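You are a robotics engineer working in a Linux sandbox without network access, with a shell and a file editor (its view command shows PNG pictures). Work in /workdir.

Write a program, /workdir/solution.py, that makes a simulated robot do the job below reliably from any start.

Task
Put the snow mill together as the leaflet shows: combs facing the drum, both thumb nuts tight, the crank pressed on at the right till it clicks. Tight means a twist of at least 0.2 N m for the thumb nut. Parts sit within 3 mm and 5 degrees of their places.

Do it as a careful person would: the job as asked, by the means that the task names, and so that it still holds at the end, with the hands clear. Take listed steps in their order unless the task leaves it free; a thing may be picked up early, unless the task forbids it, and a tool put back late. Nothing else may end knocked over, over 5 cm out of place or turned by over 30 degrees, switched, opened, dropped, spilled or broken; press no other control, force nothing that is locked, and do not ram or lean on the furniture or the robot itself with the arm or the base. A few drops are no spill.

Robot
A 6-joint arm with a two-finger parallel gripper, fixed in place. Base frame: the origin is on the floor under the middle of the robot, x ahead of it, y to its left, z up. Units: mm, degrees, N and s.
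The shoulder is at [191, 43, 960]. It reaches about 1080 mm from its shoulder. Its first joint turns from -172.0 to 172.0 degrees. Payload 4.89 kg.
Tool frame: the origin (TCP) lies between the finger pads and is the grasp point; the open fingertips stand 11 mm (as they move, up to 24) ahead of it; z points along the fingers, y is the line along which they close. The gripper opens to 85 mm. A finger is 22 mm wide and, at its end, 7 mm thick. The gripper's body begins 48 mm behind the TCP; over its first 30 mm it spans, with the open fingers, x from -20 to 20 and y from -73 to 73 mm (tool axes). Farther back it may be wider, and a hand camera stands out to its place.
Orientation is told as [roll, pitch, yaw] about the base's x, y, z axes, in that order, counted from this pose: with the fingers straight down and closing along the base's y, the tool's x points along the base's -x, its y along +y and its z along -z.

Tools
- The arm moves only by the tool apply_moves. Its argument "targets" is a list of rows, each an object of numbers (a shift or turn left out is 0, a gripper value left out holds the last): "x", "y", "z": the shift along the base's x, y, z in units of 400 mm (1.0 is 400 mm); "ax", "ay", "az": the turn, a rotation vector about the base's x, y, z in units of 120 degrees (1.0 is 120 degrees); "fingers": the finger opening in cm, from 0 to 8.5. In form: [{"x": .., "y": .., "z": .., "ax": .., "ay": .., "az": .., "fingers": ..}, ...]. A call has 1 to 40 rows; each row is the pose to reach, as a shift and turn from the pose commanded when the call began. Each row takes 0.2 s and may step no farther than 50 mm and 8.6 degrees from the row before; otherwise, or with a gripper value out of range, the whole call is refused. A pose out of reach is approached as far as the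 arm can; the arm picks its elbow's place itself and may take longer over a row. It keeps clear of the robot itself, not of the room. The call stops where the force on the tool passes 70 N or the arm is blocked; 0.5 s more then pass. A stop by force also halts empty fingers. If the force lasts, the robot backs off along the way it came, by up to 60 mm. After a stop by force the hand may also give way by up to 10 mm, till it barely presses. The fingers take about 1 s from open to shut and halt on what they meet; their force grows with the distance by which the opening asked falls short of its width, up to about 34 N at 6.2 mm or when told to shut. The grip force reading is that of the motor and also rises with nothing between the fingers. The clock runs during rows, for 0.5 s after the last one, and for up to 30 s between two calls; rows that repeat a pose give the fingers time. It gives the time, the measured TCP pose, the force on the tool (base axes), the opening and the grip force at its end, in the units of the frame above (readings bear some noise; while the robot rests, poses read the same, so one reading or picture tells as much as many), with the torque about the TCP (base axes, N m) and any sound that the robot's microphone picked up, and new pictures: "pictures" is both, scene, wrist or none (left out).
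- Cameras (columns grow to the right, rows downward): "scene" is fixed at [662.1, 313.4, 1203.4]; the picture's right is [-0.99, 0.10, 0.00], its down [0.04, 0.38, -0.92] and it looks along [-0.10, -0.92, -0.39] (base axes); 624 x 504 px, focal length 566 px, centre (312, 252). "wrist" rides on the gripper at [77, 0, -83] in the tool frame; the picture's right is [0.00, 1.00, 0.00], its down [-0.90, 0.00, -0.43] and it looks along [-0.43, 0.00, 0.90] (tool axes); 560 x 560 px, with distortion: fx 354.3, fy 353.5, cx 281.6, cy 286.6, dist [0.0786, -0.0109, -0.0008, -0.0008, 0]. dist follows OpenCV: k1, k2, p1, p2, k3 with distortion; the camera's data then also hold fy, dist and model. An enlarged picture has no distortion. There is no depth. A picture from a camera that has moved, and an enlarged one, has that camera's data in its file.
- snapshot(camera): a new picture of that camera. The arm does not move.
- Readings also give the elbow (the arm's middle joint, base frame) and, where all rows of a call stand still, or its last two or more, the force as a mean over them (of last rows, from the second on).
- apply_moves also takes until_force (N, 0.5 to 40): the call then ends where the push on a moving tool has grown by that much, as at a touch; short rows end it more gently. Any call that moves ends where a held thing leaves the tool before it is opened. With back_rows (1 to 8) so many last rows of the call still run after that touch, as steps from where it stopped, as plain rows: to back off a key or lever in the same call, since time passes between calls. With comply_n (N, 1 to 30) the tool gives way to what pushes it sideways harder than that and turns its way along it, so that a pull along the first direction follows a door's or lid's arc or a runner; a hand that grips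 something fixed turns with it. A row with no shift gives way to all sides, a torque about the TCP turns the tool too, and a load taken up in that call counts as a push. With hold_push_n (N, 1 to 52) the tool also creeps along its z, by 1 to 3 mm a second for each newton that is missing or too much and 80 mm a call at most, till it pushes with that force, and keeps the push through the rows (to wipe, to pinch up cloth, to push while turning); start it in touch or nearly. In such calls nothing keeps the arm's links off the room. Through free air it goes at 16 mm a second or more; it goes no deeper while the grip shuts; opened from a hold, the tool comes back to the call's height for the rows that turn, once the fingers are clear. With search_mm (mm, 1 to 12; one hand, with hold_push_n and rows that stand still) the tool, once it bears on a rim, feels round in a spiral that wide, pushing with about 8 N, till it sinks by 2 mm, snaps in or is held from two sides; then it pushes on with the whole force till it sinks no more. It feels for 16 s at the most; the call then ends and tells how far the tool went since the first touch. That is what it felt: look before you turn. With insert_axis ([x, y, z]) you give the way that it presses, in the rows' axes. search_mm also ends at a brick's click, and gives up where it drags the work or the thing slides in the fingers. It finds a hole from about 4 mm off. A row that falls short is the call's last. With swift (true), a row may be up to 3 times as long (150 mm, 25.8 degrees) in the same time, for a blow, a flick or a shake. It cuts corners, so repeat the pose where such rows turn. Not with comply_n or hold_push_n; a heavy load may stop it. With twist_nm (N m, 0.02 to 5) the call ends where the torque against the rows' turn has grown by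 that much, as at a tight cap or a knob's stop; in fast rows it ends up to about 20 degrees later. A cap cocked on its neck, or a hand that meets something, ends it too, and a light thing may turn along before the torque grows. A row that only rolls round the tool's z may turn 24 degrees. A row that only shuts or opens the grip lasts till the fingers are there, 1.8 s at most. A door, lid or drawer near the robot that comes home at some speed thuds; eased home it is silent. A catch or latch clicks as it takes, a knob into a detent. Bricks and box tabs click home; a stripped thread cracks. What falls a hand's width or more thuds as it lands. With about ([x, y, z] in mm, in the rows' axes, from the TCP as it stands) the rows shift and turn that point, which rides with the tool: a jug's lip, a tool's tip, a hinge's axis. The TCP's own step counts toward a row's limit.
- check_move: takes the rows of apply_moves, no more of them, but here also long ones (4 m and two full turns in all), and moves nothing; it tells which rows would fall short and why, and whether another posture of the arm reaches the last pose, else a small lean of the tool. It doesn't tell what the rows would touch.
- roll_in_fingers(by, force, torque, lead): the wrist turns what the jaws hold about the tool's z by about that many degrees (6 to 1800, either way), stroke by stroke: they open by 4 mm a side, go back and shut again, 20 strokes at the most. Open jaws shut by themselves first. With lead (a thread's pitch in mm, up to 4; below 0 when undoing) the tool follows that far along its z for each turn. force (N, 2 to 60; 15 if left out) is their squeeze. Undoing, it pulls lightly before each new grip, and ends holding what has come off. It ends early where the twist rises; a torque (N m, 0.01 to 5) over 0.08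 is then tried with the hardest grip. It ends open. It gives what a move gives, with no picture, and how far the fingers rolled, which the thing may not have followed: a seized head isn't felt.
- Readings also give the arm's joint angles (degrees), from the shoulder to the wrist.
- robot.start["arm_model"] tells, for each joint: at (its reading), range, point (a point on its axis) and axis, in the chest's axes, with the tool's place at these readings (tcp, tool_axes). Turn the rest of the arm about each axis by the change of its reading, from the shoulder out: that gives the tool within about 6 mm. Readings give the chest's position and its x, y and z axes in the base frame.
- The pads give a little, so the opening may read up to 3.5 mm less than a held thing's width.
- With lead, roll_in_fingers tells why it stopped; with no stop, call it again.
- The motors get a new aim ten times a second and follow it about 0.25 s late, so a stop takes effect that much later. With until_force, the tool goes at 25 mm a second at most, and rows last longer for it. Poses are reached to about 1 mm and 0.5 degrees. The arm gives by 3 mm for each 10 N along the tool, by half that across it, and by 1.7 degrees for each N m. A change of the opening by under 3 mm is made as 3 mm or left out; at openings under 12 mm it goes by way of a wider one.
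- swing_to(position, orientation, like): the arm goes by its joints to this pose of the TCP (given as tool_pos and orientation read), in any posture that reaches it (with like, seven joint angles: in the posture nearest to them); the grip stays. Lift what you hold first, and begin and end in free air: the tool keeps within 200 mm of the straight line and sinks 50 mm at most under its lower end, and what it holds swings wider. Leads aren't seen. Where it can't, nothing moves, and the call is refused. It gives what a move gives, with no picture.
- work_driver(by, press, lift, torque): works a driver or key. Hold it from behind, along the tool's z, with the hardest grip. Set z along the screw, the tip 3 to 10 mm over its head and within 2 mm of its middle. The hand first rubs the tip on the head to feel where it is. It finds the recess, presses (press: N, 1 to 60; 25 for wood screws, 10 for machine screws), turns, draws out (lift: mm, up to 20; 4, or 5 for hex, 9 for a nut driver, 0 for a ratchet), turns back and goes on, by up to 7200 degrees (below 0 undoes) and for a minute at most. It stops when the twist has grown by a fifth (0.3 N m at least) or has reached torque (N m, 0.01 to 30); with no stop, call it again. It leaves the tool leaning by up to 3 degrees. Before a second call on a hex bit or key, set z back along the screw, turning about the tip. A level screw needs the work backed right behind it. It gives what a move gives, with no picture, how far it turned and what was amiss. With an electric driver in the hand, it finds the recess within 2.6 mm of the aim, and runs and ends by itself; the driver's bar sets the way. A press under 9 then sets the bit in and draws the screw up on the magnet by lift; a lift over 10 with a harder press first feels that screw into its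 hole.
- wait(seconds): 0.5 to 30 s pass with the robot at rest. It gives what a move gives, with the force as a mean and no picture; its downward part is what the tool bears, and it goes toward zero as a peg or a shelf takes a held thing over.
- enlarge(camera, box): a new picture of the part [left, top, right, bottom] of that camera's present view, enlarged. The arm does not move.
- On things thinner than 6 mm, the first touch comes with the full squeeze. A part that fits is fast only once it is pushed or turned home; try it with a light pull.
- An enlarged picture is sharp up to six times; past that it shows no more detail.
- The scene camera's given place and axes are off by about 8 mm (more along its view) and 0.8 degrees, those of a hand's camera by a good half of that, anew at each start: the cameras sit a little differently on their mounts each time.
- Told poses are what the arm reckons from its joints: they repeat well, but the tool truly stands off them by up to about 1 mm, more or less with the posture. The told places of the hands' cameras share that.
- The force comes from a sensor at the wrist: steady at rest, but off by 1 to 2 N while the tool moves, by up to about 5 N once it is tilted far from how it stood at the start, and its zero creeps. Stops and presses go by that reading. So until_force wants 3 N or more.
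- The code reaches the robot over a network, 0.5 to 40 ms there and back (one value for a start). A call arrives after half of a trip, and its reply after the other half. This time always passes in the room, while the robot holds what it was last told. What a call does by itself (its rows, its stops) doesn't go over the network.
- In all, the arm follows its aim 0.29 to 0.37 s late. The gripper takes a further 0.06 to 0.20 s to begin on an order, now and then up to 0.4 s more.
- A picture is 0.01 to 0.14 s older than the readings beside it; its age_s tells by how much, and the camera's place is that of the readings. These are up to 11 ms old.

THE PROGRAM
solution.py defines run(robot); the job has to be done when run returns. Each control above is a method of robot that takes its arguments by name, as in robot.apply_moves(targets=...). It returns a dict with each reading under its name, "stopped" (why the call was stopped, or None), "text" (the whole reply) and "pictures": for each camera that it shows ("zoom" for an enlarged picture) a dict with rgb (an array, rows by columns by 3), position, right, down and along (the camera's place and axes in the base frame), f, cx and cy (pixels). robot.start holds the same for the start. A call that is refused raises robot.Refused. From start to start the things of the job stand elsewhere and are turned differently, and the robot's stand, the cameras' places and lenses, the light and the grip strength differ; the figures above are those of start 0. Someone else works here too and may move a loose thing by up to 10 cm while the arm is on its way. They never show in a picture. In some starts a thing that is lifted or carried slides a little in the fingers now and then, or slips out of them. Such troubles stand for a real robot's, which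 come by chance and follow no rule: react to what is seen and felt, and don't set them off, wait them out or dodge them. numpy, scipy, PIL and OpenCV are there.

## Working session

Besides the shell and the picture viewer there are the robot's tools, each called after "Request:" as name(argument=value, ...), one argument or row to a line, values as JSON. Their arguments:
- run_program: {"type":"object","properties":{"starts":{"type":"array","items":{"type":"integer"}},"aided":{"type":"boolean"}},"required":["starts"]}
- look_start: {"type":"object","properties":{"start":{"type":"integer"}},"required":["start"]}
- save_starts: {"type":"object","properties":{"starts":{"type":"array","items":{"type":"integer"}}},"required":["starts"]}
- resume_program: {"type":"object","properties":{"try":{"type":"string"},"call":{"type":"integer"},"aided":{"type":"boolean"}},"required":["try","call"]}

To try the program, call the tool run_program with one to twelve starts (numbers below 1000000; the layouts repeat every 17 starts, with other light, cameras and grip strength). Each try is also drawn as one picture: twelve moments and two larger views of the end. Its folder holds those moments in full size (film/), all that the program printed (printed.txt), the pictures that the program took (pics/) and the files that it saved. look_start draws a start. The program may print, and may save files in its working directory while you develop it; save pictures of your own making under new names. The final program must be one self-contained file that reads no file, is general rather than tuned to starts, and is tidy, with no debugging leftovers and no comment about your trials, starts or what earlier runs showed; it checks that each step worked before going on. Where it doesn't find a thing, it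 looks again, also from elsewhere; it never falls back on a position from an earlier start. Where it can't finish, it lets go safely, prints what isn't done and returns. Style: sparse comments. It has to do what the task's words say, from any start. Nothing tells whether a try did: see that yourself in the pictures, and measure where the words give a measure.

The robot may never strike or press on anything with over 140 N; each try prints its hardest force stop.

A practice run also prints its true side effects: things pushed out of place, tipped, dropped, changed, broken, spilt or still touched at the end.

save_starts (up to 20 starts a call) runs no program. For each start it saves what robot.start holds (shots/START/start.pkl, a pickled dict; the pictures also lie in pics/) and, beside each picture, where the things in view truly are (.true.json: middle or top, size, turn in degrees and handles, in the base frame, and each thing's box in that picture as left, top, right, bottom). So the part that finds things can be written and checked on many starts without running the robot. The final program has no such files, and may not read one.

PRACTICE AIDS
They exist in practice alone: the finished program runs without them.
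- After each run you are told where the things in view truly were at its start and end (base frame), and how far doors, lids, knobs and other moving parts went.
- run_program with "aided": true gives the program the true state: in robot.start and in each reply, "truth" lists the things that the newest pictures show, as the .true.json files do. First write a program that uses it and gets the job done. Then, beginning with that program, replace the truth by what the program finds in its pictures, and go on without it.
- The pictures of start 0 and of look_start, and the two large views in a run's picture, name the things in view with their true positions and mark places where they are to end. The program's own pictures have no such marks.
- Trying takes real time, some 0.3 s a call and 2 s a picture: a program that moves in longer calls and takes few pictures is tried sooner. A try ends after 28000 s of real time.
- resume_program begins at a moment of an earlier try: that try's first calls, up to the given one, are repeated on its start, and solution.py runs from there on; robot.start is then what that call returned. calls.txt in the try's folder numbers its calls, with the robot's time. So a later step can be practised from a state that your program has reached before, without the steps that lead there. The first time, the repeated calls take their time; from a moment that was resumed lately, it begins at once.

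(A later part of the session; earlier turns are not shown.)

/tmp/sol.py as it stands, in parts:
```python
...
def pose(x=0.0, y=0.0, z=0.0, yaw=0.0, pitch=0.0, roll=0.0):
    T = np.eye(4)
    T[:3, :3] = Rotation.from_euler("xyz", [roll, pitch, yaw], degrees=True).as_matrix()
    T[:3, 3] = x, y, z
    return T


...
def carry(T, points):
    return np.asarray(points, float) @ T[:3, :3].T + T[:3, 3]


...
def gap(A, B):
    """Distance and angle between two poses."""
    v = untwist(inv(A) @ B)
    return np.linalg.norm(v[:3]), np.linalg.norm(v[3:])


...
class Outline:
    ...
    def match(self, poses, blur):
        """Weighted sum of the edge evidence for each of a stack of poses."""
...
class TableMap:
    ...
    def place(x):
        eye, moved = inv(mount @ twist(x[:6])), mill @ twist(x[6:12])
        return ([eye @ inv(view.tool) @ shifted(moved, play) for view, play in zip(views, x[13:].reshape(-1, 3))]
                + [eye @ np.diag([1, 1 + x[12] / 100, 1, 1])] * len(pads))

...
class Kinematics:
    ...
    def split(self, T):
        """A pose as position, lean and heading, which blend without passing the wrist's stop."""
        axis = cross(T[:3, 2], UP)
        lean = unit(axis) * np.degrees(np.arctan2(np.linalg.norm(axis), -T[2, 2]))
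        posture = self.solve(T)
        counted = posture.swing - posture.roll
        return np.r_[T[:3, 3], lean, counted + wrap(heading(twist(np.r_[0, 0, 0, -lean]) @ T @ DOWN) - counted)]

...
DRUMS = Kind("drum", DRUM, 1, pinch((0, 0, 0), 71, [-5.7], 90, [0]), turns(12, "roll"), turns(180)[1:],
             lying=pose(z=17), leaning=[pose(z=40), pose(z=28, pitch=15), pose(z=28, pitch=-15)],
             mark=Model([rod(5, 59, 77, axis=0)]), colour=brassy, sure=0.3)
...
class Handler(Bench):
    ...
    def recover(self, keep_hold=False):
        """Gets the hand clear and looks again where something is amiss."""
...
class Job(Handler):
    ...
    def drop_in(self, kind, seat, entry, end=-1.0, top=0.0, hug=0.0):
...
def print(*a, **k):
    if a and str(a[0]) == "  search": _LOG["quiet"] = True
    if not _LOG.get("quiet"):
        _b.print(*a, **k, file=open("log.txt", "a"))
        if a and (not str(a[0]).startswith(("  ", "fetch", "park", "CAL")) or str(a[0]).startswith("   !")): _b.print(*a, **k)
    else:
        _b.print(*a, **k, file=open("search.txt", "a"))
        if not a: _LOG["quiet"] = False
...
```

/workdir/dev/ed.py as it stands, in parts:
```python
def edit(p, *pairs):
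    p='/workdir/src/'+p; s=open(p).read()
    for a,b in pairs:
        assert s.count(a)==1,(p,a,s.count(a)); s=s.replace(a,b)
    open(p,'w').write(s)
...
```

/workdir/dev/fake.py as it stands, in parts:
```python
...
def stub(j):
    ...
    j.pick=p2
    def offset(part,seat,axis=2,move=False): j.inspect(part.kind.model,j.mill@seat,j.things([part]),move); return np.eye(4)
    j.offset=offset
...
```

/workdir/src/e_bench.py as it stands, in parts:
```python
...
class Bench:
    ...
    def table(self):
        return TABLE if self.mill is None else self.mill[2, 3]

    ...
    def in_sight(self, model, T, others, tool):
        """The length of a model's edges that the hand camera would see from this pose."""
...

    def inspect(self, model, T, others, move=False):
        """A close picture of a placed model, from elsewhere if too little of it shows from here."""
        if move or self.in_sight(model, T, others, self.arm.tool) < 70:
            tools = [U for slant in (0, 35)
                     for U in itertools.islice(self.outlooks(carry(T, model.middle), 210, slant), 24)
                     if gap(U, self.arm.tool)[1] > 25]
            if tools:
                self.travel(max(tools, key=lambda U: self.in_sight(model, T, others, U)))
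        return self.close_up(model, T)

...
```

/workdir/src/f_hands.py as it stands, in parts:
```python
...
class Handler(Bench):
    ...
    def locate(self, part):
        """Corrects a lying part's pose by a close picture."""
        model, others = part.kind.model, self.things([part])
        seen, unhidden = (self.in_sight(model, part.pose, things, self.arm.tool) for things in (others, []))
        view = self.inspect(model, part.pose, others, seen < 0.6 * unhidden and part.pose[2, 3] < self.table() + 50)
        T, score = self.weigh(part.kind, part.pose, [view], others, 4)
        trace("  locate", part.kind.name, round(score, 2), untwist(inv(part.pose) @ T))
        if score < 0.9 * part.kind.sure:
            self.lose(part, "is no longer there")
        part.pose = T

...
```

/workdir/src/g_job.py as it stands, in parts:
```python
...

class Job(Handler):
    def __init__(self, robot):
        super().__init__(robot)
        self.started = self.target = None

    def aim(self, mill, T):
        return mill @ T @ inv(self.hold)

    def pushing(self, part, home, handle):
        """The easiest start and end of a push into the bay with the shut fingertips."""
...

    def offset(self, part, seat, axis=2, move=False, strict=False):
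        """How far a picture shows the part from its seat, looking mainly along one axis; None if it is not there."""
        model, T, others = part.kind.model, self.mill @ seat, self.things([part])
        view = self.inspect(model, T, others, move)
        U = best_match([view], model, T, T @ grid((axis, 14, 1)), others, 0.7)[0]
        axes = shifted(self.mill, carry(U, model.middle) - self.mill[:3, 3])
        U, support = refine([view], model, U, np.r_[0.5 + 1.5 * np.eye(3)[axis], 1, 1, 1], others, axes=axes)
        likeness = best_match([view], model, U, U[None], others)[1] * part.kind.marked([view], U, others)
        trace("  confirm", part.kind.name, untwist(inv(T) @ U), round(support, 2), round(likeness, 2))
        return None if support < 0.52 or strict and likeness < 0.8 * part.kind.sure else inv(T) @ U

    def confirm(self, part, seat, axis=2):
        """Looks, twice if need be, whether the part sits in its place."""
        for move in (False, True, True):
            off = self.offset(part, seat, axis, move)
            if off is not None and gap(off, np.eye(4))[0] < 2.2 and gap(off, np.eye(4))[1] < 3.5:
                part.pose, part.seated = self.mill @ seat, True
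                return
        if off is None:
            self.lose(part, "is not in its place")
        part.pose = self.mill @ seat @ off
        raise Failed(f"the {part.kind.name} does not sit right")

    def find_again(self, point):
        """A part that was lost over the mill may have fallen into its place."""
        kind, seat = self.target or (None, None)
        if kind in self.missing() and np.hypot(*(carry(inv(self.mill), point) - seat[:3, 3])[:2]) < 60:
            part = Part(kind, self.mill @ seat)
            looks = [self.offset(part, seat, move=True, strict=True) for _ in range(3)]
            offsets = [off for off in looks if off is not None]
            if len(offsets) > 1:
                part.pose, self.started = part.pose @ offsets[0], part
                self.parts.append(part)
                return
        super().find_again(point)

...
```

```bash
cd /workdir/dev && cat > t1.py <<'E'
from ed import *
edit('../src/e_bench.py',
('''    def inspect(self, model, T, others, move=False):
        """A close picture of a placed model, from elsewhere if too little of it shows from here."""
        if move or self.in_sight(model, T, others, self.arm.tool) < 70:
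            tools = [U for slant in (0, 35)
''','''    def inspect(self, model, T, others, slants=()):
        """A close picture of a placed model: from elsewhere if slants are given or too little of it shows from here."""
        if slants or self.in_sight(model, T, others, self.arm.tool) < 70:
            tools = [U for slant in slants or (0, 35)
'''))
edit('../src/f_hands.py',
('''        view = self.inspect(model, part.pose, others, seen < 0.6 * unhidden and part.pose[2, 3] < self.table() + 50)
''','''        hidden = seen < 0.6 * unhidden and part.pose[2, 3] < self.table() + 50
        view = self.inspect(model, part.pose, others, (0, 35) if hidden else ())
'''))
edit('../src/g_job.py',
('def offset(self, part, seat, axis=2, move=False, strict=False):','def offset(self, part, seat, axis=2, slants=(), strict=False):'),
('view = self.inspect(model, T, others, move)','view = self.inspect(model, T, others, slants)'),
('''        """Looks, twice if need be, whether the part sits in its place."""
        for move in (False, True, True):
            off = self.offset(part, seat, axis, move)
''','''        """Looks, from several sides if need be, whether the part sits in its place."""
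        for slants in ((), [25], [35], [25]):
            off = self.offset(part, seat, axis, slants)
'''),
('''            looks = [self.offset(part, seat, move=True, strict=True) for _ in range(3)]
            offsets = [off for off in looks if off is not None]
''','''            looks = (self.offset(part, seat, slants=[slant], strict=True) for slant in (25, 35, 25, 12))
            offsets = list(itertools.islice((off for off in looks if off is not None), 2))
'''))
edit('fake.py',('def offset(part,seat,axis=2,move=False)','def offset(part,seat,axis=2,move=())'))
E
cat ed.py; ./py t1.py; cat resume.py; cat ../build.sh; cat drop.py
```

```text
def edit(p, *pairs):
    p='/workdir/src/'+p; s=open(p).read()
    for a,b in pairs:
        assert s.count(a)==1,(p,a,s.count(a)); s=s.replace(a,b)
    open(p,'w').write(s)
def between(p,a,b,new):
    p='/workdir/src/'+p; s=open(p).read(); i=s.index(a); j=s.index(b,i) if b else len(s); open(p,'w').write(s[:i]+new+s[j:])
# resume.py RUN FIRST [LAST]: builds a solution.py that goes on from the start of step FIRST of that run
from common import *
import subprocess
L=pickle.load(open(rundir(sys.argv[1])+'/log.pkl','rb')); k=int(sys.argv[2]); last=int(sys.argv[3]) if len(sys.argv)>3 else 99
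st=L['states'][k]; s=int(sys.argv[1].split('start')[1]); w=pickle.load(open(f'/workdir/shots/{s%17}/start.pkl','rb'))['pictures']['wrist']
r=lambda a:'np.array(%s)'%np.asarray(a).tolist()
open('/tmp/res.py','w').write(f'''
def _run(robot):
    robot.start.setdefault("pictures", {{}})["wrist"] = dict(rgb=np.zeros((560, 560, 3)), f={w['f']}, cx={w['cx']}, cy={w['cy']})
    job = Job(robot)
    job.mill, job.leaflet, job.arm.mount, job.ground = {r(st['mill'])}, {r(st['leaflet'])}, {r(st['mount'])}, np.float32({r(st['ground'])})
    job.reserved = [(RUNWAY, job.mill), (CRANK_ROOM, job.mill)]
    for name, T, seated in [{', '.join('(%r, %s, %r)'%(n,r(T),z) for n,T,z in st['parts'])}]:
        job.parts.append(Part(next(k for k in KINDS if k.name == name), T)); job.parts[-1].seated = seated
    for name, step, *arguments in list(job.steps())[{k}:{last+1}]:
        job.attempt(step, *arguments)
''')
subprocess.run(['/workdir/build.sh','/tmp/res.py']); print('resume at call',st['call'])
#!/bin/bash
cd /workdir
if [ "$1" = final ]; then cat src/[a-z]_*.py | grep -v '^ *trace(' > /tmp/sol.py; else cat src/[a-z]_*.py dev/hooks.py $1 > /tmp/sol.py; fi
python -m py_compile /tmp/sol.py && cp /tmp/sol.py solution.py && wc -l solution.py

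# ---- dev: drops parts on purpose
_D = dict(armed=False, rng=None, truth={}, kind=None, step=0)
_KINDS = None
_P = 0.5
_enl = Arm.picture
_getattr = _Count.__getattr__
def _ga(self, n):
    v = _getattr(self, n)
    if n != "enlarge": return v
    def f(*a, **k):
        r = v(*a, **k)
        for t in r.get("truth") or []: _D["truth"][(t["name"], tuple(t["centre"]))] = t
        return r
    return f
_Count.__getattr__ = _ga
_travel = Bench.travel
def _ntravel(self, goal):
    if self.held and _D["armed"] and (_KINDS is None or self.held.kind.name in _KINDS):
        _D["armed"] = False; rng = _D["rng"]; arm = self.arm
        path = self.kin.path([arm.tool, *next(p for p in self.routes(goal) if arm.can_pass(p))], 44)
        k = int(rng.integers(min(len(path), 10)) if rng.random() < 0.7 else rng.integers(len(path)))
        T = path[k]; n = k
        if k > 6: arm.go(*path[:k - 6], step=44); path = path[k - 6:]; k = 6
        rows = arm.rows(self.kin.path([arm.tool, *path[:k + 2]], 48, 8))
        rows[min(k, len(rows) - 1)]["fingers"] = min(8.5, arm.width / 10 + 0.8)
        arm.note(self.robot.apply_moves(targets=rows)); arm.grip(0)
        _D["kind"] = self.held.kind; _D["truth"] = {}
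        print("  DROP", self.held.kind.name, "row", n, "at", carry(inv(self.mill) @ T @ self.hold, self.held.kind.model.middle).round(), "height", round(self.height(T, arm.width, self.load())), "call", _LOG["calls"], "view", len(_LOG["views"]))
        raise Failed("dropped")
    return _travel(self, goal)
Bench.travel = _ntravel
_fa = Bench.find_again
def _nfa(self, point):
    _fa(self, point); k = _D["kind"]
    if k:
        for t in _D["truth"].values():
            if t["name"].endswith(k.name): print("  TRUE", carry(inv(self.mill), t["centre"]).round(), {a: t[a] for a in t if a in ("size", "tilt", "yaw")})
        for p in self.loose():
            if p.kind is k: print("  EST ", carry(inv(self.mill) @ p.pose, k.model.middle).round(), "up", p.pose[2, :3].round(1))
        _D["kind"] = None
Bench.find_again = _nfa
_att2 = Job.attempt
def _natt2(self, step, *a):
    if _D["rng"] is None: _D["rng"] = np.random.default_rng(int(abs(self.robot.start["pictures"]["wrist"]["f"]) * 1000))
    _D["armed"] = _D["rng"].random() < _P
    try: _att2(self, step, *a)
    except Stuck as f:
        print("SKIPPED step", len(_LOG["states"]) - 1, f)
        for k in KINDS: k.count = sum(p.kind is k for p in self.parts)
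        self.doubt = None
Job.attempt = _natt2
_bprint = print
def print(*a, **k):
    if a and str(a[0]) == "   !": a = ("  !",) + a[1:]
    _bprint(*a, **k)Traceback (most recent call last):
  File "/workdir/dev/t1.py", line 32, in <module>
    edit('fake.py',('def offset(part,seat,axis=2,move=False)','def offset(part,seat,axis=2,move=())'))
    ~~~~^^^^^^^^^^^^^^^^^^^^^^^^^^^^^^^^^^^^^^^^^^^^^^^^^^^^^^^^^^^^^^^^^^^^^^^^^^^^^^^^^^^^^^^^^^^^^^
  File "/workdir/dev/ed.py", line 2, in edit
    p='/workdir/src/'+p; s=open(p).read()
                           ~~~~^^^
FileNotFoundError: [Errno 2] No such file or directory: '/workdir/src/fake.py'
```

```bash
cd /workdir/dev && ./py resume.py 031_start83 6 8 && python - <<'E'
s=open('/tmp/res.py').read()
s=s.replace("    for name, step, *arguments in","    job.parts = [p for p in job.parts if p.kind is not DRUMS]; job.doubt = carry(job.mill, [0, 0, 150])\n    _a = job.recover\n    job.target = (DRUMS, pose(0, 0, 100))\n    job.recover()\n    print('started', job.started)\n    job.drop_in(DRUMS, pose(0, 0, 100), 25, -1.0, 45)\n    for name, step, *arguments in").replace("[6:9]","[7:8]")
open('/tmp/res.py','w').write(s)
E
../build.sh /tmp/res.py
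```

```text
2054 solution.py
resume at call 381
2060 solution.py
```

Request:
resume_program(
  try="031_start83",
  call=404,
)

```text
start 83: the program ran to its end; ended at 678 s after 57 calls; force stops 0; side effects: none; picture: runs/032_start83/film.png
truly, at the start (base frame, mm): snow screen middle [626.0, -652.0, 751.0], turned -75.0 degrees; snow drawer middle [493.0, -840.0, 766.0], turned -122.0 degrees; brass bearing middle [483.0, -709.0, 748.0], turned -115.0 degrees; bearing keeper middle [543.0, -570.0, 750.0], turned 125.0 degrees; steel comb middle [521.0, -456.0, 770.0], turned -42.0 degrees; brass bearing middle [533.0, -736.0, 748.0], turned -136.0 degrees; bearing keeper middle [235.0, -636.0, 750.0], turned -145.0 degrees; steel comb middle [445.0, -397.0, 770.0], turned -91.0 degrees; toothed drum middle [346.0, -284.0, 773.0], turned 46.0 degrees; mill hopper middle [179.0, -482.0, 765.0], turned 51.0 degrees; hopper lid middle [213.0, -327.0, 756.0], turned 151.0 degrees; thumb nut middle [490.0, -517.0, 749.0], turned -164.0 degrees; thumb nut middle [427.0, -488.0, 749.0], turned 55.0 degrees; mill crank middle [300.0, -413.0, 751.0], turned 140.0 degrees; drum rest middle [353.0, -289.0, 757.0], turned 136.0 degrees
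truly, at the end (base frame, mm): snow screen middle [352.0, -582.0, 817.0], turned 135.0 degrees; snow drawer middle [350.0, -583.0, 772.0], turned 135.0 degrees; brass bearing middle [310.0, -558.0, 832.0], turned 135.0 degrees; bearing keeper middle [310.0, -558.0, 850.0], turned 135.0 degrees; steel comb middle [359.0, -573.0, 848.0], turned 135.0 degrees; brass bearing middle [376.0, -623.0, 832.0], turned 135.0 degrees; bearing keeper middle [235.0, -636.0, 750.0], turned -145.0 degrees; steel comb middle [327.0, -607.0, 848.0], turned -45.0 degrees; toothed drum middle [338.0, -585.0, 840.0], turned 45.0 degrees; mill hopper middle [179.0, -482.0, 765.0], turned 51.0 degrees; hopper lid middle [213.0, -327.0, 756.0], turned 151.0 degrees; thumb nut middle [499.0, -603.0, 749.0], turned -128.0 degrees; thumb nut middle [400.0, -731.0, 749.0], turned 37.0 degrees; mill crank middle [300.0, -413.0, 751.0], turned 140.0 degrees; leaflet middle [115.0, -728.0, 873.0], turned 139.0 degrees; drum rest middle [352.0, -289.0, 757.0], turned 136.0 degrees
truly, parts that move: light switch rocker turns from -7 (shut) to 7 (open) degrees: 7 at the start, 7 to 7 on the way, 7 at the end
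started <<run_path>.Part object at 0x7ff52eb987d0>
cpu 3
```

```bash
cd /workdir && cat runs/032_start83/log.txt; cat src/a_geom.py src/d_arm.py
```

```text
  confirm drum [-0.58  0.28 -2.05 -0.   -0.63 -0.48] 0.7 0.3
  confirm drum [-0.38 -0.08 -2.59  0.01 -0.78 -0.31] 0.75 0.3
started <<run_path>.Part object at 0x7ff52eb987d0>
  confirm drum [-0.4  -0.05 -2.47  0.01 -0.79 -0.33] 0.74 0.36
  confirm drum [-1.19  0.47 -1.31  0.05 -0.42 -0.32] 0.84 0.33
  == step 0 call 15 view 4
fetch keeper 0.5 0 35.2
  locate keeper 0.55 [ 0.28 -0.    0.03 -0.   -0.    0.25]
  grip keeper 19.1 19.2 [0.6 0.5 0.3]
  regard [0.32 0.62 0.56] [-0.05 -0.03  0.03 -0.11  0.22 -0.22] [0.34 0.68 0.49]
  mill [-0.21  0.17 -0.13 -0.03  0.01 -0.03] 0.82
  lower [0. 0.] [-0.33  0.39 17.72  0.11  0.22  0.36]
  lower [-0.55  0.  ] [-0.03  0.21  4.92  0.11  0.12 -0.04]
  confirm keeper [ 0.01 -0.29  0.27 -0.18  0.26  0.33] 0.95 0.56
cpu 3
"""Assembles the snow mill. Lengths are in mm, angles in degrees, poses are 4x4 matrices."""
import collections
import functools
import itertools

import cv2
import numpy as np
from scipy import ndimage, optimize
from scipy.sparse import csgraph, csr_matrix
from scipy.spatial.distance import cdist
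from scipy.spatial.transform import Rotation


# ---------------------------------------------------------------- geometry

def pose(x=0.0, y=0.0, z=0.0, yaw=0.0, pitch=0.0, roll=0.0):
    T = np.eye(4)
    T[:3, :3] = Rotation.from_euler("xyz", [roll, pitch, yaw], degrees=True).as_matrix()
    T[:3, 3] = x, y, z
    return T


def twist(v):
    """Pose from a shift and a rotation vector."""
    T = np.eye(4)
    T[:3, :3] = cv2.Rodrigues(np.radians(np.asarray(v[3:6], float)))[0]
    T[:3, 3] = v[:3]
    return T


def untwist(T):
    return np.r_[T[:3, 3], Rotation.from_matrix(T[:3, :3]).as_rotvec(degrees=True)]


def inv(T):
    return np.linalg.inv(T)


def carry(T, points):
    return np.asarray(points, float) @ T[:3, :3].T + T[:3, 3]


def shifted(T, shift):
    T = T.copy()
    T[:3, 3] += shift
    return T


def unit(v):
    return v / np.maximum(np.linalg.norm(v, axis=-1, keepdims=True), 1e-9)


def cross(a, b):
    return np.array([a[1] * b[2] - a[2] * b[1], a[2] * b[0] - a[0] * b[2], a[0] * b[1] - a[1] * b[0]])


def wrap(angle):
    return (angle + 180.0) % 360.0 - 180.0


def heading(T):
    return np.degrees(np.arctan2(T[1, 0], T[0, 0]))


def raised(T, height):
    return shifted(T, [0, 0, height])


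def gap(A, B):
    """Distance and angle between two poses."""
    v = untwist(inv(A) @ B)
    return np.linalg.norm(v[:3]), np.linalg.norm(v[3:])


class Prism:
    """A convex outline drawn out along an axis. A hollow one is edges only, a clear one hides nothing."""

    def __init__(self, outline, low, high, axis=2, smooth=False, hollow=False, clear=False, weight=1.0):
        self.smooth, self.hollow, self.clear, self.weight = smooth, hollow, clear, weight
        o = np.array(outline, float)
        after = np.roll(o, -1, 0)
        if np.sum(o[:, 0] * after[:, 1] - o[:, 1] * after[:, 0]) < 0:
            o = o[::-1]
        axes = np.delete(np.eye(3), axis, 0)
        side = unit(np.roll(o, -1, 0) - o)
        low, high = sorted((low, high))
        self.up = np.eye(3)[axis]
        self.sides = np.c_[side[:, 1], -side[:, 0]] @ axes
        self.foot, self.top = o @ axes + self.up * low, o @ axes + self.up * high
        self.corners = np.vstack([self.foot, self.top])
        self.normals = np.vstack([self.sides, self.up, -self.up])
        self.offsets = np.r_[np.sum(self.sides * self.foot, 1), high, -low]

    def edges(self):
        """Each edge's ends, the normals of its faces, and whether it shows in outline only."""
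        for k in range(len(self.foot)):
            yield self.top[k], self.top[(k + 1) % len(self.foot)], self.sides[k], self.up, False
            if not self.hollow:
                yield self.foot[k], self.foot[(k + 1) % len(self.foot)], self.sides[k], -self.up, False
                yield self.foot[k], self.top[k], self.sides[k - 1], self.sides[k], self.smooth

    def distance(self, points):
        """A lower bound of each point's distance, negative inside."""
        return np.max(points @ self.normals.T - self.offsets, axis=1)


def box(x0, x1, y0, y1, z0, z1, **kind):
    return Prism([(x0, y0), (x1, y0), (x1, y1), (x0, y1)], z0, z1, **kind)


def rod(radius, low, high, at=(0, 0), axis=2, **kind):
    a = np.arange(24) * np.pi / 12
    return Prism(np.c_[np.cos(a), np.sin(a)] * radius * 1.005 + at, low, high, axis, smooth=True, **kind)


def bevelled(x0, x1, y0, y1, c):
    return [(x0 + c, y0), (x1 - c, y0), (x1, y0 + c), (x1, y1 - c),
            (x1 - c, y1), (x0 + c, y1), (x0, y1 - c), (x0, y0 + c)]


class Model:
    """A union of prisms, with points sampled along its edges."""

    def __init__(self, prisms, step=2.0):
        self.solids = [p for p in prisms if not p.hollow]
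        self.corners = np.vstack([p.corners for p in prisms])
        self.low, self.high = self.corners.min(0), self.corners.max(0)
        self.middle = (self.low + self.high) / 2
        self.radius = np.linalg.norm(self.corners - self.middle, axis=1).max()
        rows = []
        for prism in prisms:
            for a, b, n1, n2, soft in prism.edges():
                length = np.linalg.norm(b - a)
                count = max(1, int(length / step))
                at = (np.arange(count)[:, None] + 0.5) / count
                rest = np.r_[(b - a) / length, n1, n2, soft, prism.hollow, prism.weight * length / count]
                rows.append(np.c_[a + at * (b - a), np.tile(rest, (count, 1))])
        rows = np.vstack(rows)
        self.frame = np.vstack([rows[:, :3], self.corners, [s.corners.mean(0) for s in self.solids]])
        p, n1, n2 = rows[:, 0:3], rows[:, 6:9], rows[:, 9:12]
        filled = sum(self.distance(p + 0.2 * unit(d)) < 0 for d in (n1 - n2, n2 - n1, n1 + n2))
        rows = rows[((filled % 2 == 0) | (rows[:, 13] > 0)) & (rows[:, 14] > 0)]
        self.points, self.tangents, self.n1, self.n2 = (rows[:, k:k + 3] for k in (0, 3, 6, 9))
        self.soft, self.weights = rows[:, 12] > 0, rows[:, 14]

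    def distance(self, points):
        return np.min([s.distance(points) for s in self.solids], axis=0)

    def nearness(self, points, limit):
        """How near the points come, told up to the limit."""
        points = points[np.all((points > self.low - limit) & (points < self.high + limit), axis=1)]
        return min(limit, self.distance(points).min()) if len(points) else limit

    def hides(self, points, eye, slack=-0.12):
        """Which points are hidden from the eye, both in the model's frame."""
        hidden = np.zeros(len(points), bool)
        rays, reach = unit(eye - points), np.linalg.norm(eye - points, axis=1)
        for s in (s for s in self.solids if not s.clear):
            rate = rays @ s.normals.T
            t = (s.offsets + slack - points @ s.normals.T) / np.where(np.abs(rate) < 1e-9, 1e-9, rate)
            enter = np.where(rate <= -1e-9, t, 0).max(1)
            leave = np.where(rate > -1e-9, t, np.inf).min(1)
            hidden |= np.maximum(enter, 0) < np.minimum(leave, reach)
        return hidden

    def showing(self, eye):
        """Indices of the edge points that the eye sees."""
        rays = unit(eye - self.points)
        a, b = np.sum(rays * self.n1, 1), np.sum(rays * self.n2, 1)
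        index = np.flatnonzero(np.where(self.soft, a * b <= 0, np.maximum(a, b) > 0))
        return index[~self.hides(self.points[index], eye)]


def clearance(a, A, b, B, limit):
    """The room between two placed models, told up to the limit."""
    if np.linalg.norm(carry(A, a.middle) - carry(B, b.middle)) > a.radius + b.radius + limit:
        return limit
    T = inv(B) @ A
    return a.nearness(carry(inv(T), b.frame), b.nearness(carry(T, a.frame), limit))


# ---------------------------------------------------------------- the arm

UP = np.array([0.0, 0.0, 1.0])
DOWN = pose(pitch=180)
MOUNT = pose(77, 0, -83, pitch=-25.5) @ pose(yaw=90)
MAST_SWING = -106.3  # past this angle of the first joint the forearm meets the robot's own mast

# spare: how far the arm is from full stretch, from full fold and from the mast
Posture = collections.namedtuple("Posture", "swing roll spare spine")


class Failed(Exception):
    """A step did not work out."""


class Stuck(Exception):
    """Trying again is of no use."""


def tilt(tool):
    return np.degrees(np.arccos(np.clip(-tool[2, 2], -1, 1)))


class Kinematics:
    """Closed-form reach of the arm with its elbow up and its wrist down."""

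    def __init__(self, start):
        model = start["arm_model"]
        live = [k for k, (low, high) in enumerate(model["range"]) if high > low]
        points, axes = (np.array(model[key])[live] for key in ("point", "axis"))
        self.foot = points[0] + start["chest position"]
        self.offsets = (points - points[0]) @ axes[1]
        flat = points - self.offsets[:, None] * axes[1]
        self.upper, self.fore = np.linalg.norm(np.diff(flat[1:4], axis=0), axis=1)
        self.wrist = (points[4] - points[5]) @ axes[4]
        self.hand = (model["tcp"] - points[4]) @ axes[5]

    def solve(self, T):
        x, z = T[:3, 0], T[:3, 2]
        knuckle = T[:3, 3] - self.hand * z
        w = knuckle - self.foot
        swing = np.arctan2(w[1], w[0]) - np.arcsin(min(1.0, self.offsets[4] / np.hypot(w[0], w[1])))
        across = np.array([-np.sin(swing), np.cos(swing), 0])
        inward = unit(cross(across, z))
        wrist = knuckle + self.wrist * inward
        span = wrist - self.foot - self.offsets[4] * across
        length = np.linalg.norm(span)
        along = min(self.upper, (length ** 2 + self.upper ** 2 - self.fore ** 2) / (2 * length))
        elbow = (along * span + np.sqrt(self.upper ** 2 - along ** 2) * cross(span, across)) / length
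        spine = [self.foot + elbow, self.foot + span, self.foot + span - 25 * across, wrist,
                 wrist + 25 * inward, knuckle, knuckle - 25 * z, knuckle + 100 * z]
        mast = np.radians(MAST_SWING - 0.018 * max(0.0, length - 380))
        spare = np.array([self.upper + self.fore - length, length - 175, (swing - mast) * np.hypot(w[0], w[1])])
        roll = np.degrees(np.arctan2(cross(inward, x) @ z, inward @ x))
        return Posture(np.degrees(swing), roll, spare, spine)

    def links(self, T):
        """Points along the middle of the forearm and the wrist."""
        spine = np.array(self.solve(T).spine)
        return np.linspace(spine[:-1], spine[1:], 9).reshape(-1, 3)

    def reaches(self, T, spare=2.0):
        posture = self.solve(T)
        return abs(posture.roll) < 174 and posture.spare.min() > spare

    def nearest(self, T):
        """The pose, shifted sideways as far as the arm needs to reach it."""
        for _ in range(8):
            far, near, mast = np.maximum(2.5 - self.solve(T).spare, 0)
            if max(far, near, mast) < 1:
                break
            out = unit((T[:3, 3] - self.foot) * [1, 1, 0])
            T = shifted(T, (near - far) * out + mast * cross(UP, out))
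        return T

    def split(self, T):
        """A pose as position, lean and heading, which blend without passing the wrist's stop."""
        axis = cross(T[:3, 2], UP)
        lean = unit(axis) * np.degrees(np.arctan2(np.linalg.norm(axis), -T[2, 2]))
        posture = self.solve(T)
        counted = posture.swing - posture.roll
        return np.r_[T[:3, 3], lean, counted + wrap(heading(twist(np.r_[0, 0, 0, -lean]) @ T @ DOWN) - counted)]

    def join(self, v):
        return twist(v[:6]) @ pose(yaw=v[6]) @ DOWN

    def line(self, A, B, step=40.0, turn=7.0):
        """Poses after A on the way to B."""
        a, b = self.split(A), self.split(B)
        count = max(1, int(np.ceil(max(np.linalg.norm((b - a)[:3]) / step, np.linalg.norm((b - a)[3:]) / turn))))
        return [self.join(v) for v in np.linspace(a, b, count + 1)[1:]]

    def path(self, poses, step, turn=7.0):
        """The poses after the first, with more between them."""
        return [T for A, B in zip(poses, poses[1:]) for T in self.line(A, B, step, turn)]

    def effort(self, T):
        """How awkward a pose is."""
        posture = self.solve(T)
        return tilt(T) / 6 + (posture.roll / 150) ** 2 + max(0.0, 15 - posture.spare.min()) / 10


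class Arm:
    """The robot's controls in terms of poses."""

    def __init__(self, robot):
        self.robot, self.kin, self.mount, self.sounds = robot, Kinematics(robot.start), MOUNT, ""
        self.note(robot.start)

    def note(self, reply):
        roll, pitch, yaw = reply["orientation"]
        self.tool = pose(*reply["tool_pos"], yaw, pitch, roll) @ DOWN
        self.reply, self.width, self.force = reply, reply["width"], np.array(reply["force"])
        self.sounds += str(reply.get("heard") or "")
        return reply

    def rows(self, poses):
        rows, last = [], np.zeros(3)
        for T in poses:
            turn = untwist(T @ inv(self.tool))[3:]
            last = min(turn, turn - 360 * unit(turn), key=lambda v: np.linalg.norm(v - last))
            step = np.r_[(T[:3, 3] - self.tool[:3, 3]) / 400, last / 120]
            rows.append(dict(zip(("x", "y", "z", "ax", "ay", "az"), map(float, step))))
        return rows

    def can_pass(self, poses):
        """Asks the robot whether it can go through these poses, as far as rows can tell the turn."""
        poses = poses[::-1 - len(poses) // 32][::-1]
        rows = self.rows(self.kin.path([self.tool, *poses], 400, 50))
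        rows = list(itertools.takewhile(lambda row: abs(row["az"]) * 120 < 290, rows))
        try:
            return not self.robot.check_move(targets=rows[:40]).get("would fall short")
        except self.robot.Refused:
            return False

    def follow(self, poses, step=40.0, turn=7.0, **options):
        """Moves through the poses. Tells whether it went all the way."""
        path = self.kin.path([self.tool, *poses], step, turn)
        while path:
            count = 24 if any(gap(self.tool, T)[1] > 160 for T in path[:40]) else 40
            now, path = path[:count], path[count:]
            if self.note(self.robot.apply_moves(targets=self.rows(now), **options))["stopped"]:
                return False
            if gap(self.tool, now[-1])[0] > 8:
                return False
            if path:
                path[:1] = self.kin.line(self.tool, path[0], 45, 7.5)
        return True

    def go(self, *poses, step=40.0):
        if not self.follow(poses, step):
            raise Failed("the arm stopped short: " + str(self.reply["stopped"] or "out of reach"))

    def feel(self, T, force=6.0, step=1.5):
        """Moves till something pushes back. Tells whether it arrived."""
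        return self.follow([T], step, until_force=force)

    def settle(self, T, within=0.25):
        """Works off the play of the joints."""
        for _ in range(4):
            distance, angle = gap(self.tool, T)
            if distance < within and angle < within:
                return
            self.go(T)

    def grip(self, width):
        self.note(self.robot.apply_moves(targets=[{"fingers": float(np.clip(width, 0, OPEN)) / 10}] * 2))

    def rest(self, seconds=0.5):
        self.force = np.array(self.note(self.robot.wait(seconds=seconds))["mean force"])

    def picture(self, points=None):
        """An enlarged picture of these points, or of all that the hand camera sees."""
        optics = self.robot.start["pictures"]["wrist"]
        size = np.array(optics["rgb"].shape[1::-1])
        corner, side = np.zeros(2), size.min()
        if points is not None:
            local = carry(inv(self.tool @ self.mount), points)
            pixels = local[:, :2] / np.maximum(local[:, 2:], 20) * optics["f"] + [optics["cx"], optics["cy"]]
            low, high = np.clip(pixels.min(0), 0, size), np.clip(pixels.max(0), 0, size)
            side = np.clip((high - low).max() * 1.08 + 12, size.min() / 6, size.min())
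            corner = np.clip((low + high - side) / 2, 0, size - side)
        box = [int(v) for v in (*corner, *(corner + side))]
        picture = self.robot.enlarge(camera="wrist", box=box)["pictures"]["zoom"]
        return View(picture, self.tool @ self.mount, self.tool, self.width)
```

```bash
cd /workdir && python - <<'E'
import glob,re,numpy as np,collections
np.set_printoptions(suppress=True,precision=2,linewidth=200)
D=collections.defaultdict(list)
for f in sorted(glob.glob('runs/02[3-9]*/log.txt')+glob.glob('runs/03*/log.txt')):
    for l in open(f):
        m=re.match(r'  confirm ([a-z ]+) \[(.*)\] (\S+) (\S+)',l)
        if m: D[m[1]].append(list(map(float,m[2].split()))+[float(m[3]),float(m[4]),int(f.split('start')[1].split('/')[0])])
for k,v in D.items():
    v=np.array(v); d=np.linalg.norm(v[:,:3],axis=1); a=np.linalg.norm(v[:,3:6],axis=1)
    print(k,len(v),'mean',np.median(v[:,:6],0),'d pct',np.percentile(d,[50,90,97]),'bad',((d>2.2)|(a>3.5)|(v[:,6]<.52)).sum())
    for r in v[(d>1.8)|(a>3)|(v[:,6]<.56)][:14]: print('     ',r)
E
```

```text
bearing 122 mean [-0.08 -0.17  0.41 -0.06 -0.08 -0.02] d pct [0.59 0.85 0.97] bad 0
comb 117 mean [ 0.02  0.34 -0.12  0.02 -0.01  0.14] d pct [0.86 1.33 1.7 ] bad 0
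      [ 0.15  0.35  2.08  0.27 -0.17 -0.01  0.82  0.49 22.  ]
      [-0.15  0.27  1.91  0.03 -0.15  0.39  0.79  0.58 60.  ]
drum 56 mean [ 0.06 -0.12 -0.37  0.02  0.04 -0.11] d pct [0.55 1.99 5.38] bad 5
      [ -0.09  -0.33 -10.36  -0.03  -0.37   0.13   0.69   0.21  83.  ]
      [-0.44  0.18 -2.65 -0.01 -0.34 -0.31  0.66  0.22 83.  ]
      [ -0.07  -0.44 -10.78  -0.03  -0.1    0.27   0.67   0.22  83.  ]
      [-0.58  0.28 -2.05 -0.   -0.63 -0.48  0.7   0.3  83.  ]
      [-0.38 -0.08 -2.59  0.01 -0.78 -0.31  0.75  0.3  83.  ]
      [-0.4  -0.05 -2.47  0.01 -0.79 -0.33  0.74  0.36 83.  ]
      [-1.19  0.47 -1.31  0.05 -0.42 -0.32  0.84  0.33 83.  ]
keeper 132 mean [-0.02 -0.2   0.24 -0.04 -0.07  0.01] d pct [ 0.6   7.42 13.85] bad 24
      [-0.92 -0.07  7.4  -0.23 -1.01  0.26  0.65  0.36 16.  ]
      [-0.18  0.23  6.16 -0.42 -0.79  0.36  0.48  0.39 16.  ]
      [  0.29   0.06 -13.84  -0.12   0.26  -0.17   0.32   0.17  16.  ]
      [-0.58 -0.03  7.57 -0.39 -1.54  0.08  0.71  0.49  6.  ]
      [ 0.6   0.3   6.81 -0.31 -3.35  0.32  0.56  0.51  6.  ]
      [-0.58  0.07  7.88 -0.06 -1.55  0.06  0.68  0.44  6.  ]
      [-0.5  -0.18  7.14  0.14 -1.72  0.02  0.76  0.43  6.  ]
      [ 0.41  0.17  6.58  0.09 -2.37  0.19  0.5   0.49  6.  ]
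      [  0.02  -0.03 -15.03   0.09   0.02   0.46   0.33   0.18   6.  ]
      [-0.44 -0.02  7.95 -0.28 -1.71  0.13  0.76  0.44  9.  ]
      [ 0.05  0.13  6.93 -0.12 -0.65  0.5   0.5   0.38  9.  ]
      [-0.62  0.08  7.96  0.02 -1.41  0.06  0.66  0.43  9.  ]
      [-0.45 -0.17  7.59 -0.04 -1.63  0.11  0.74  0.45  9.  ]
      [-0.01 -0.03  6.87  0.04 -0.59  0.47  0.47  0.4   9.  ]
hopper 48 mean [-0.04 -0.19 -0.24  0.   -0.17 -0.1 ] d pct [0.52 0.79 0.93] bad 0
thumb nut 98 mean [-0.06  0.    0.53 -0.08 -0.11  0.  ] d pct [0.73 1.36 7.26] bad 6
      [ 0.18  0.06 -7.23 -0.04  0.01 -0.    0.35  0.06 12.  ]
      [-0.21 -0.39 -6.34  0.08 -0.19  0.    0.3   0.04 12.  ]
      [  0.02   0.12 -12.44  -0.18   0.05  -0.02   0.36   0.11  12.  ]
      [ 0.13 -0.03 -7.55 -0.05  0.02  0.02  0.4   0.12  4.  ]
      [-0.05 -0.08 -5.74 -0.02 -0.03  0.    0.26  0.04  4.  ]
      [ -0.01   0.36 -10.96  -0.1    0.09  -0.02   0.36   0.1    4.  ]
crank 39 mean [-0.04 -0.06 -0.17 -0.02 -0.19  0.03] d pct [0.45 0.73 1.01] bad 0
      [-0.27  0.38  0.9  -0.66  1.03 -0.64  0.53  0.59  4.  ]
lid 51 mean [-0.11 -0.35  0.36  0.36 -0.26 -0.09] d pct [ 0.69  1.32 12.2 ] bad 3
      [  0.49  -0.93 -17.76  -0.74  -0.03  -0.44   0.57   0.6   12.  ]
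      [ -0.27   0.02 -15.16   0.28  -0.09  -0.6    0.27   0.13  12.  ]
      [-0.16 -0.02  9.23 -0.28  0.48 -0.7   0.18  0.06 12.  ]
```

```bash
cd /workdir/dev && cat > t1.py <<'E'
from ed import *
edit('g_job.py',
('''            if off is not None and gap(off, np.eye(4))[0] < 2.2 and gap(off, np.eye(4))[1] < 3.5:
''','''            if off is not None and np.hypot(*off[:2, 3]) < 2.2 and -3 < off[2, 3] < 2.2 and gap(off, np.eye(4))[1] < 3.5:
'''))
edit('g_job.py',
('''            if off is not None and np.hypot(*off[:2, 3]) < 2.2 and -3 < off[2, 3] < 2.2 and gap(off, np.eye(4))[1] < 3.5:
''','''            if off is not None and slight(off):
'''),
('''class Job(Handler):
''','''def slight(offset):
    """Whether a part that is seen this far off its seat sits in it."""
    x, y, z = offset[:3, 3]
    return np.hypot(x, y) < 2.2 and -3 < z < 2.2 and gap(offset, np.eye(4))[1] < 3.5


class Job(Handler):
'''))
E
./py t1.py; cd ..; ./build.sh; awk 'length>120' src/*.py | grep -v 'trace('
```

```text
2050 solution.py
```

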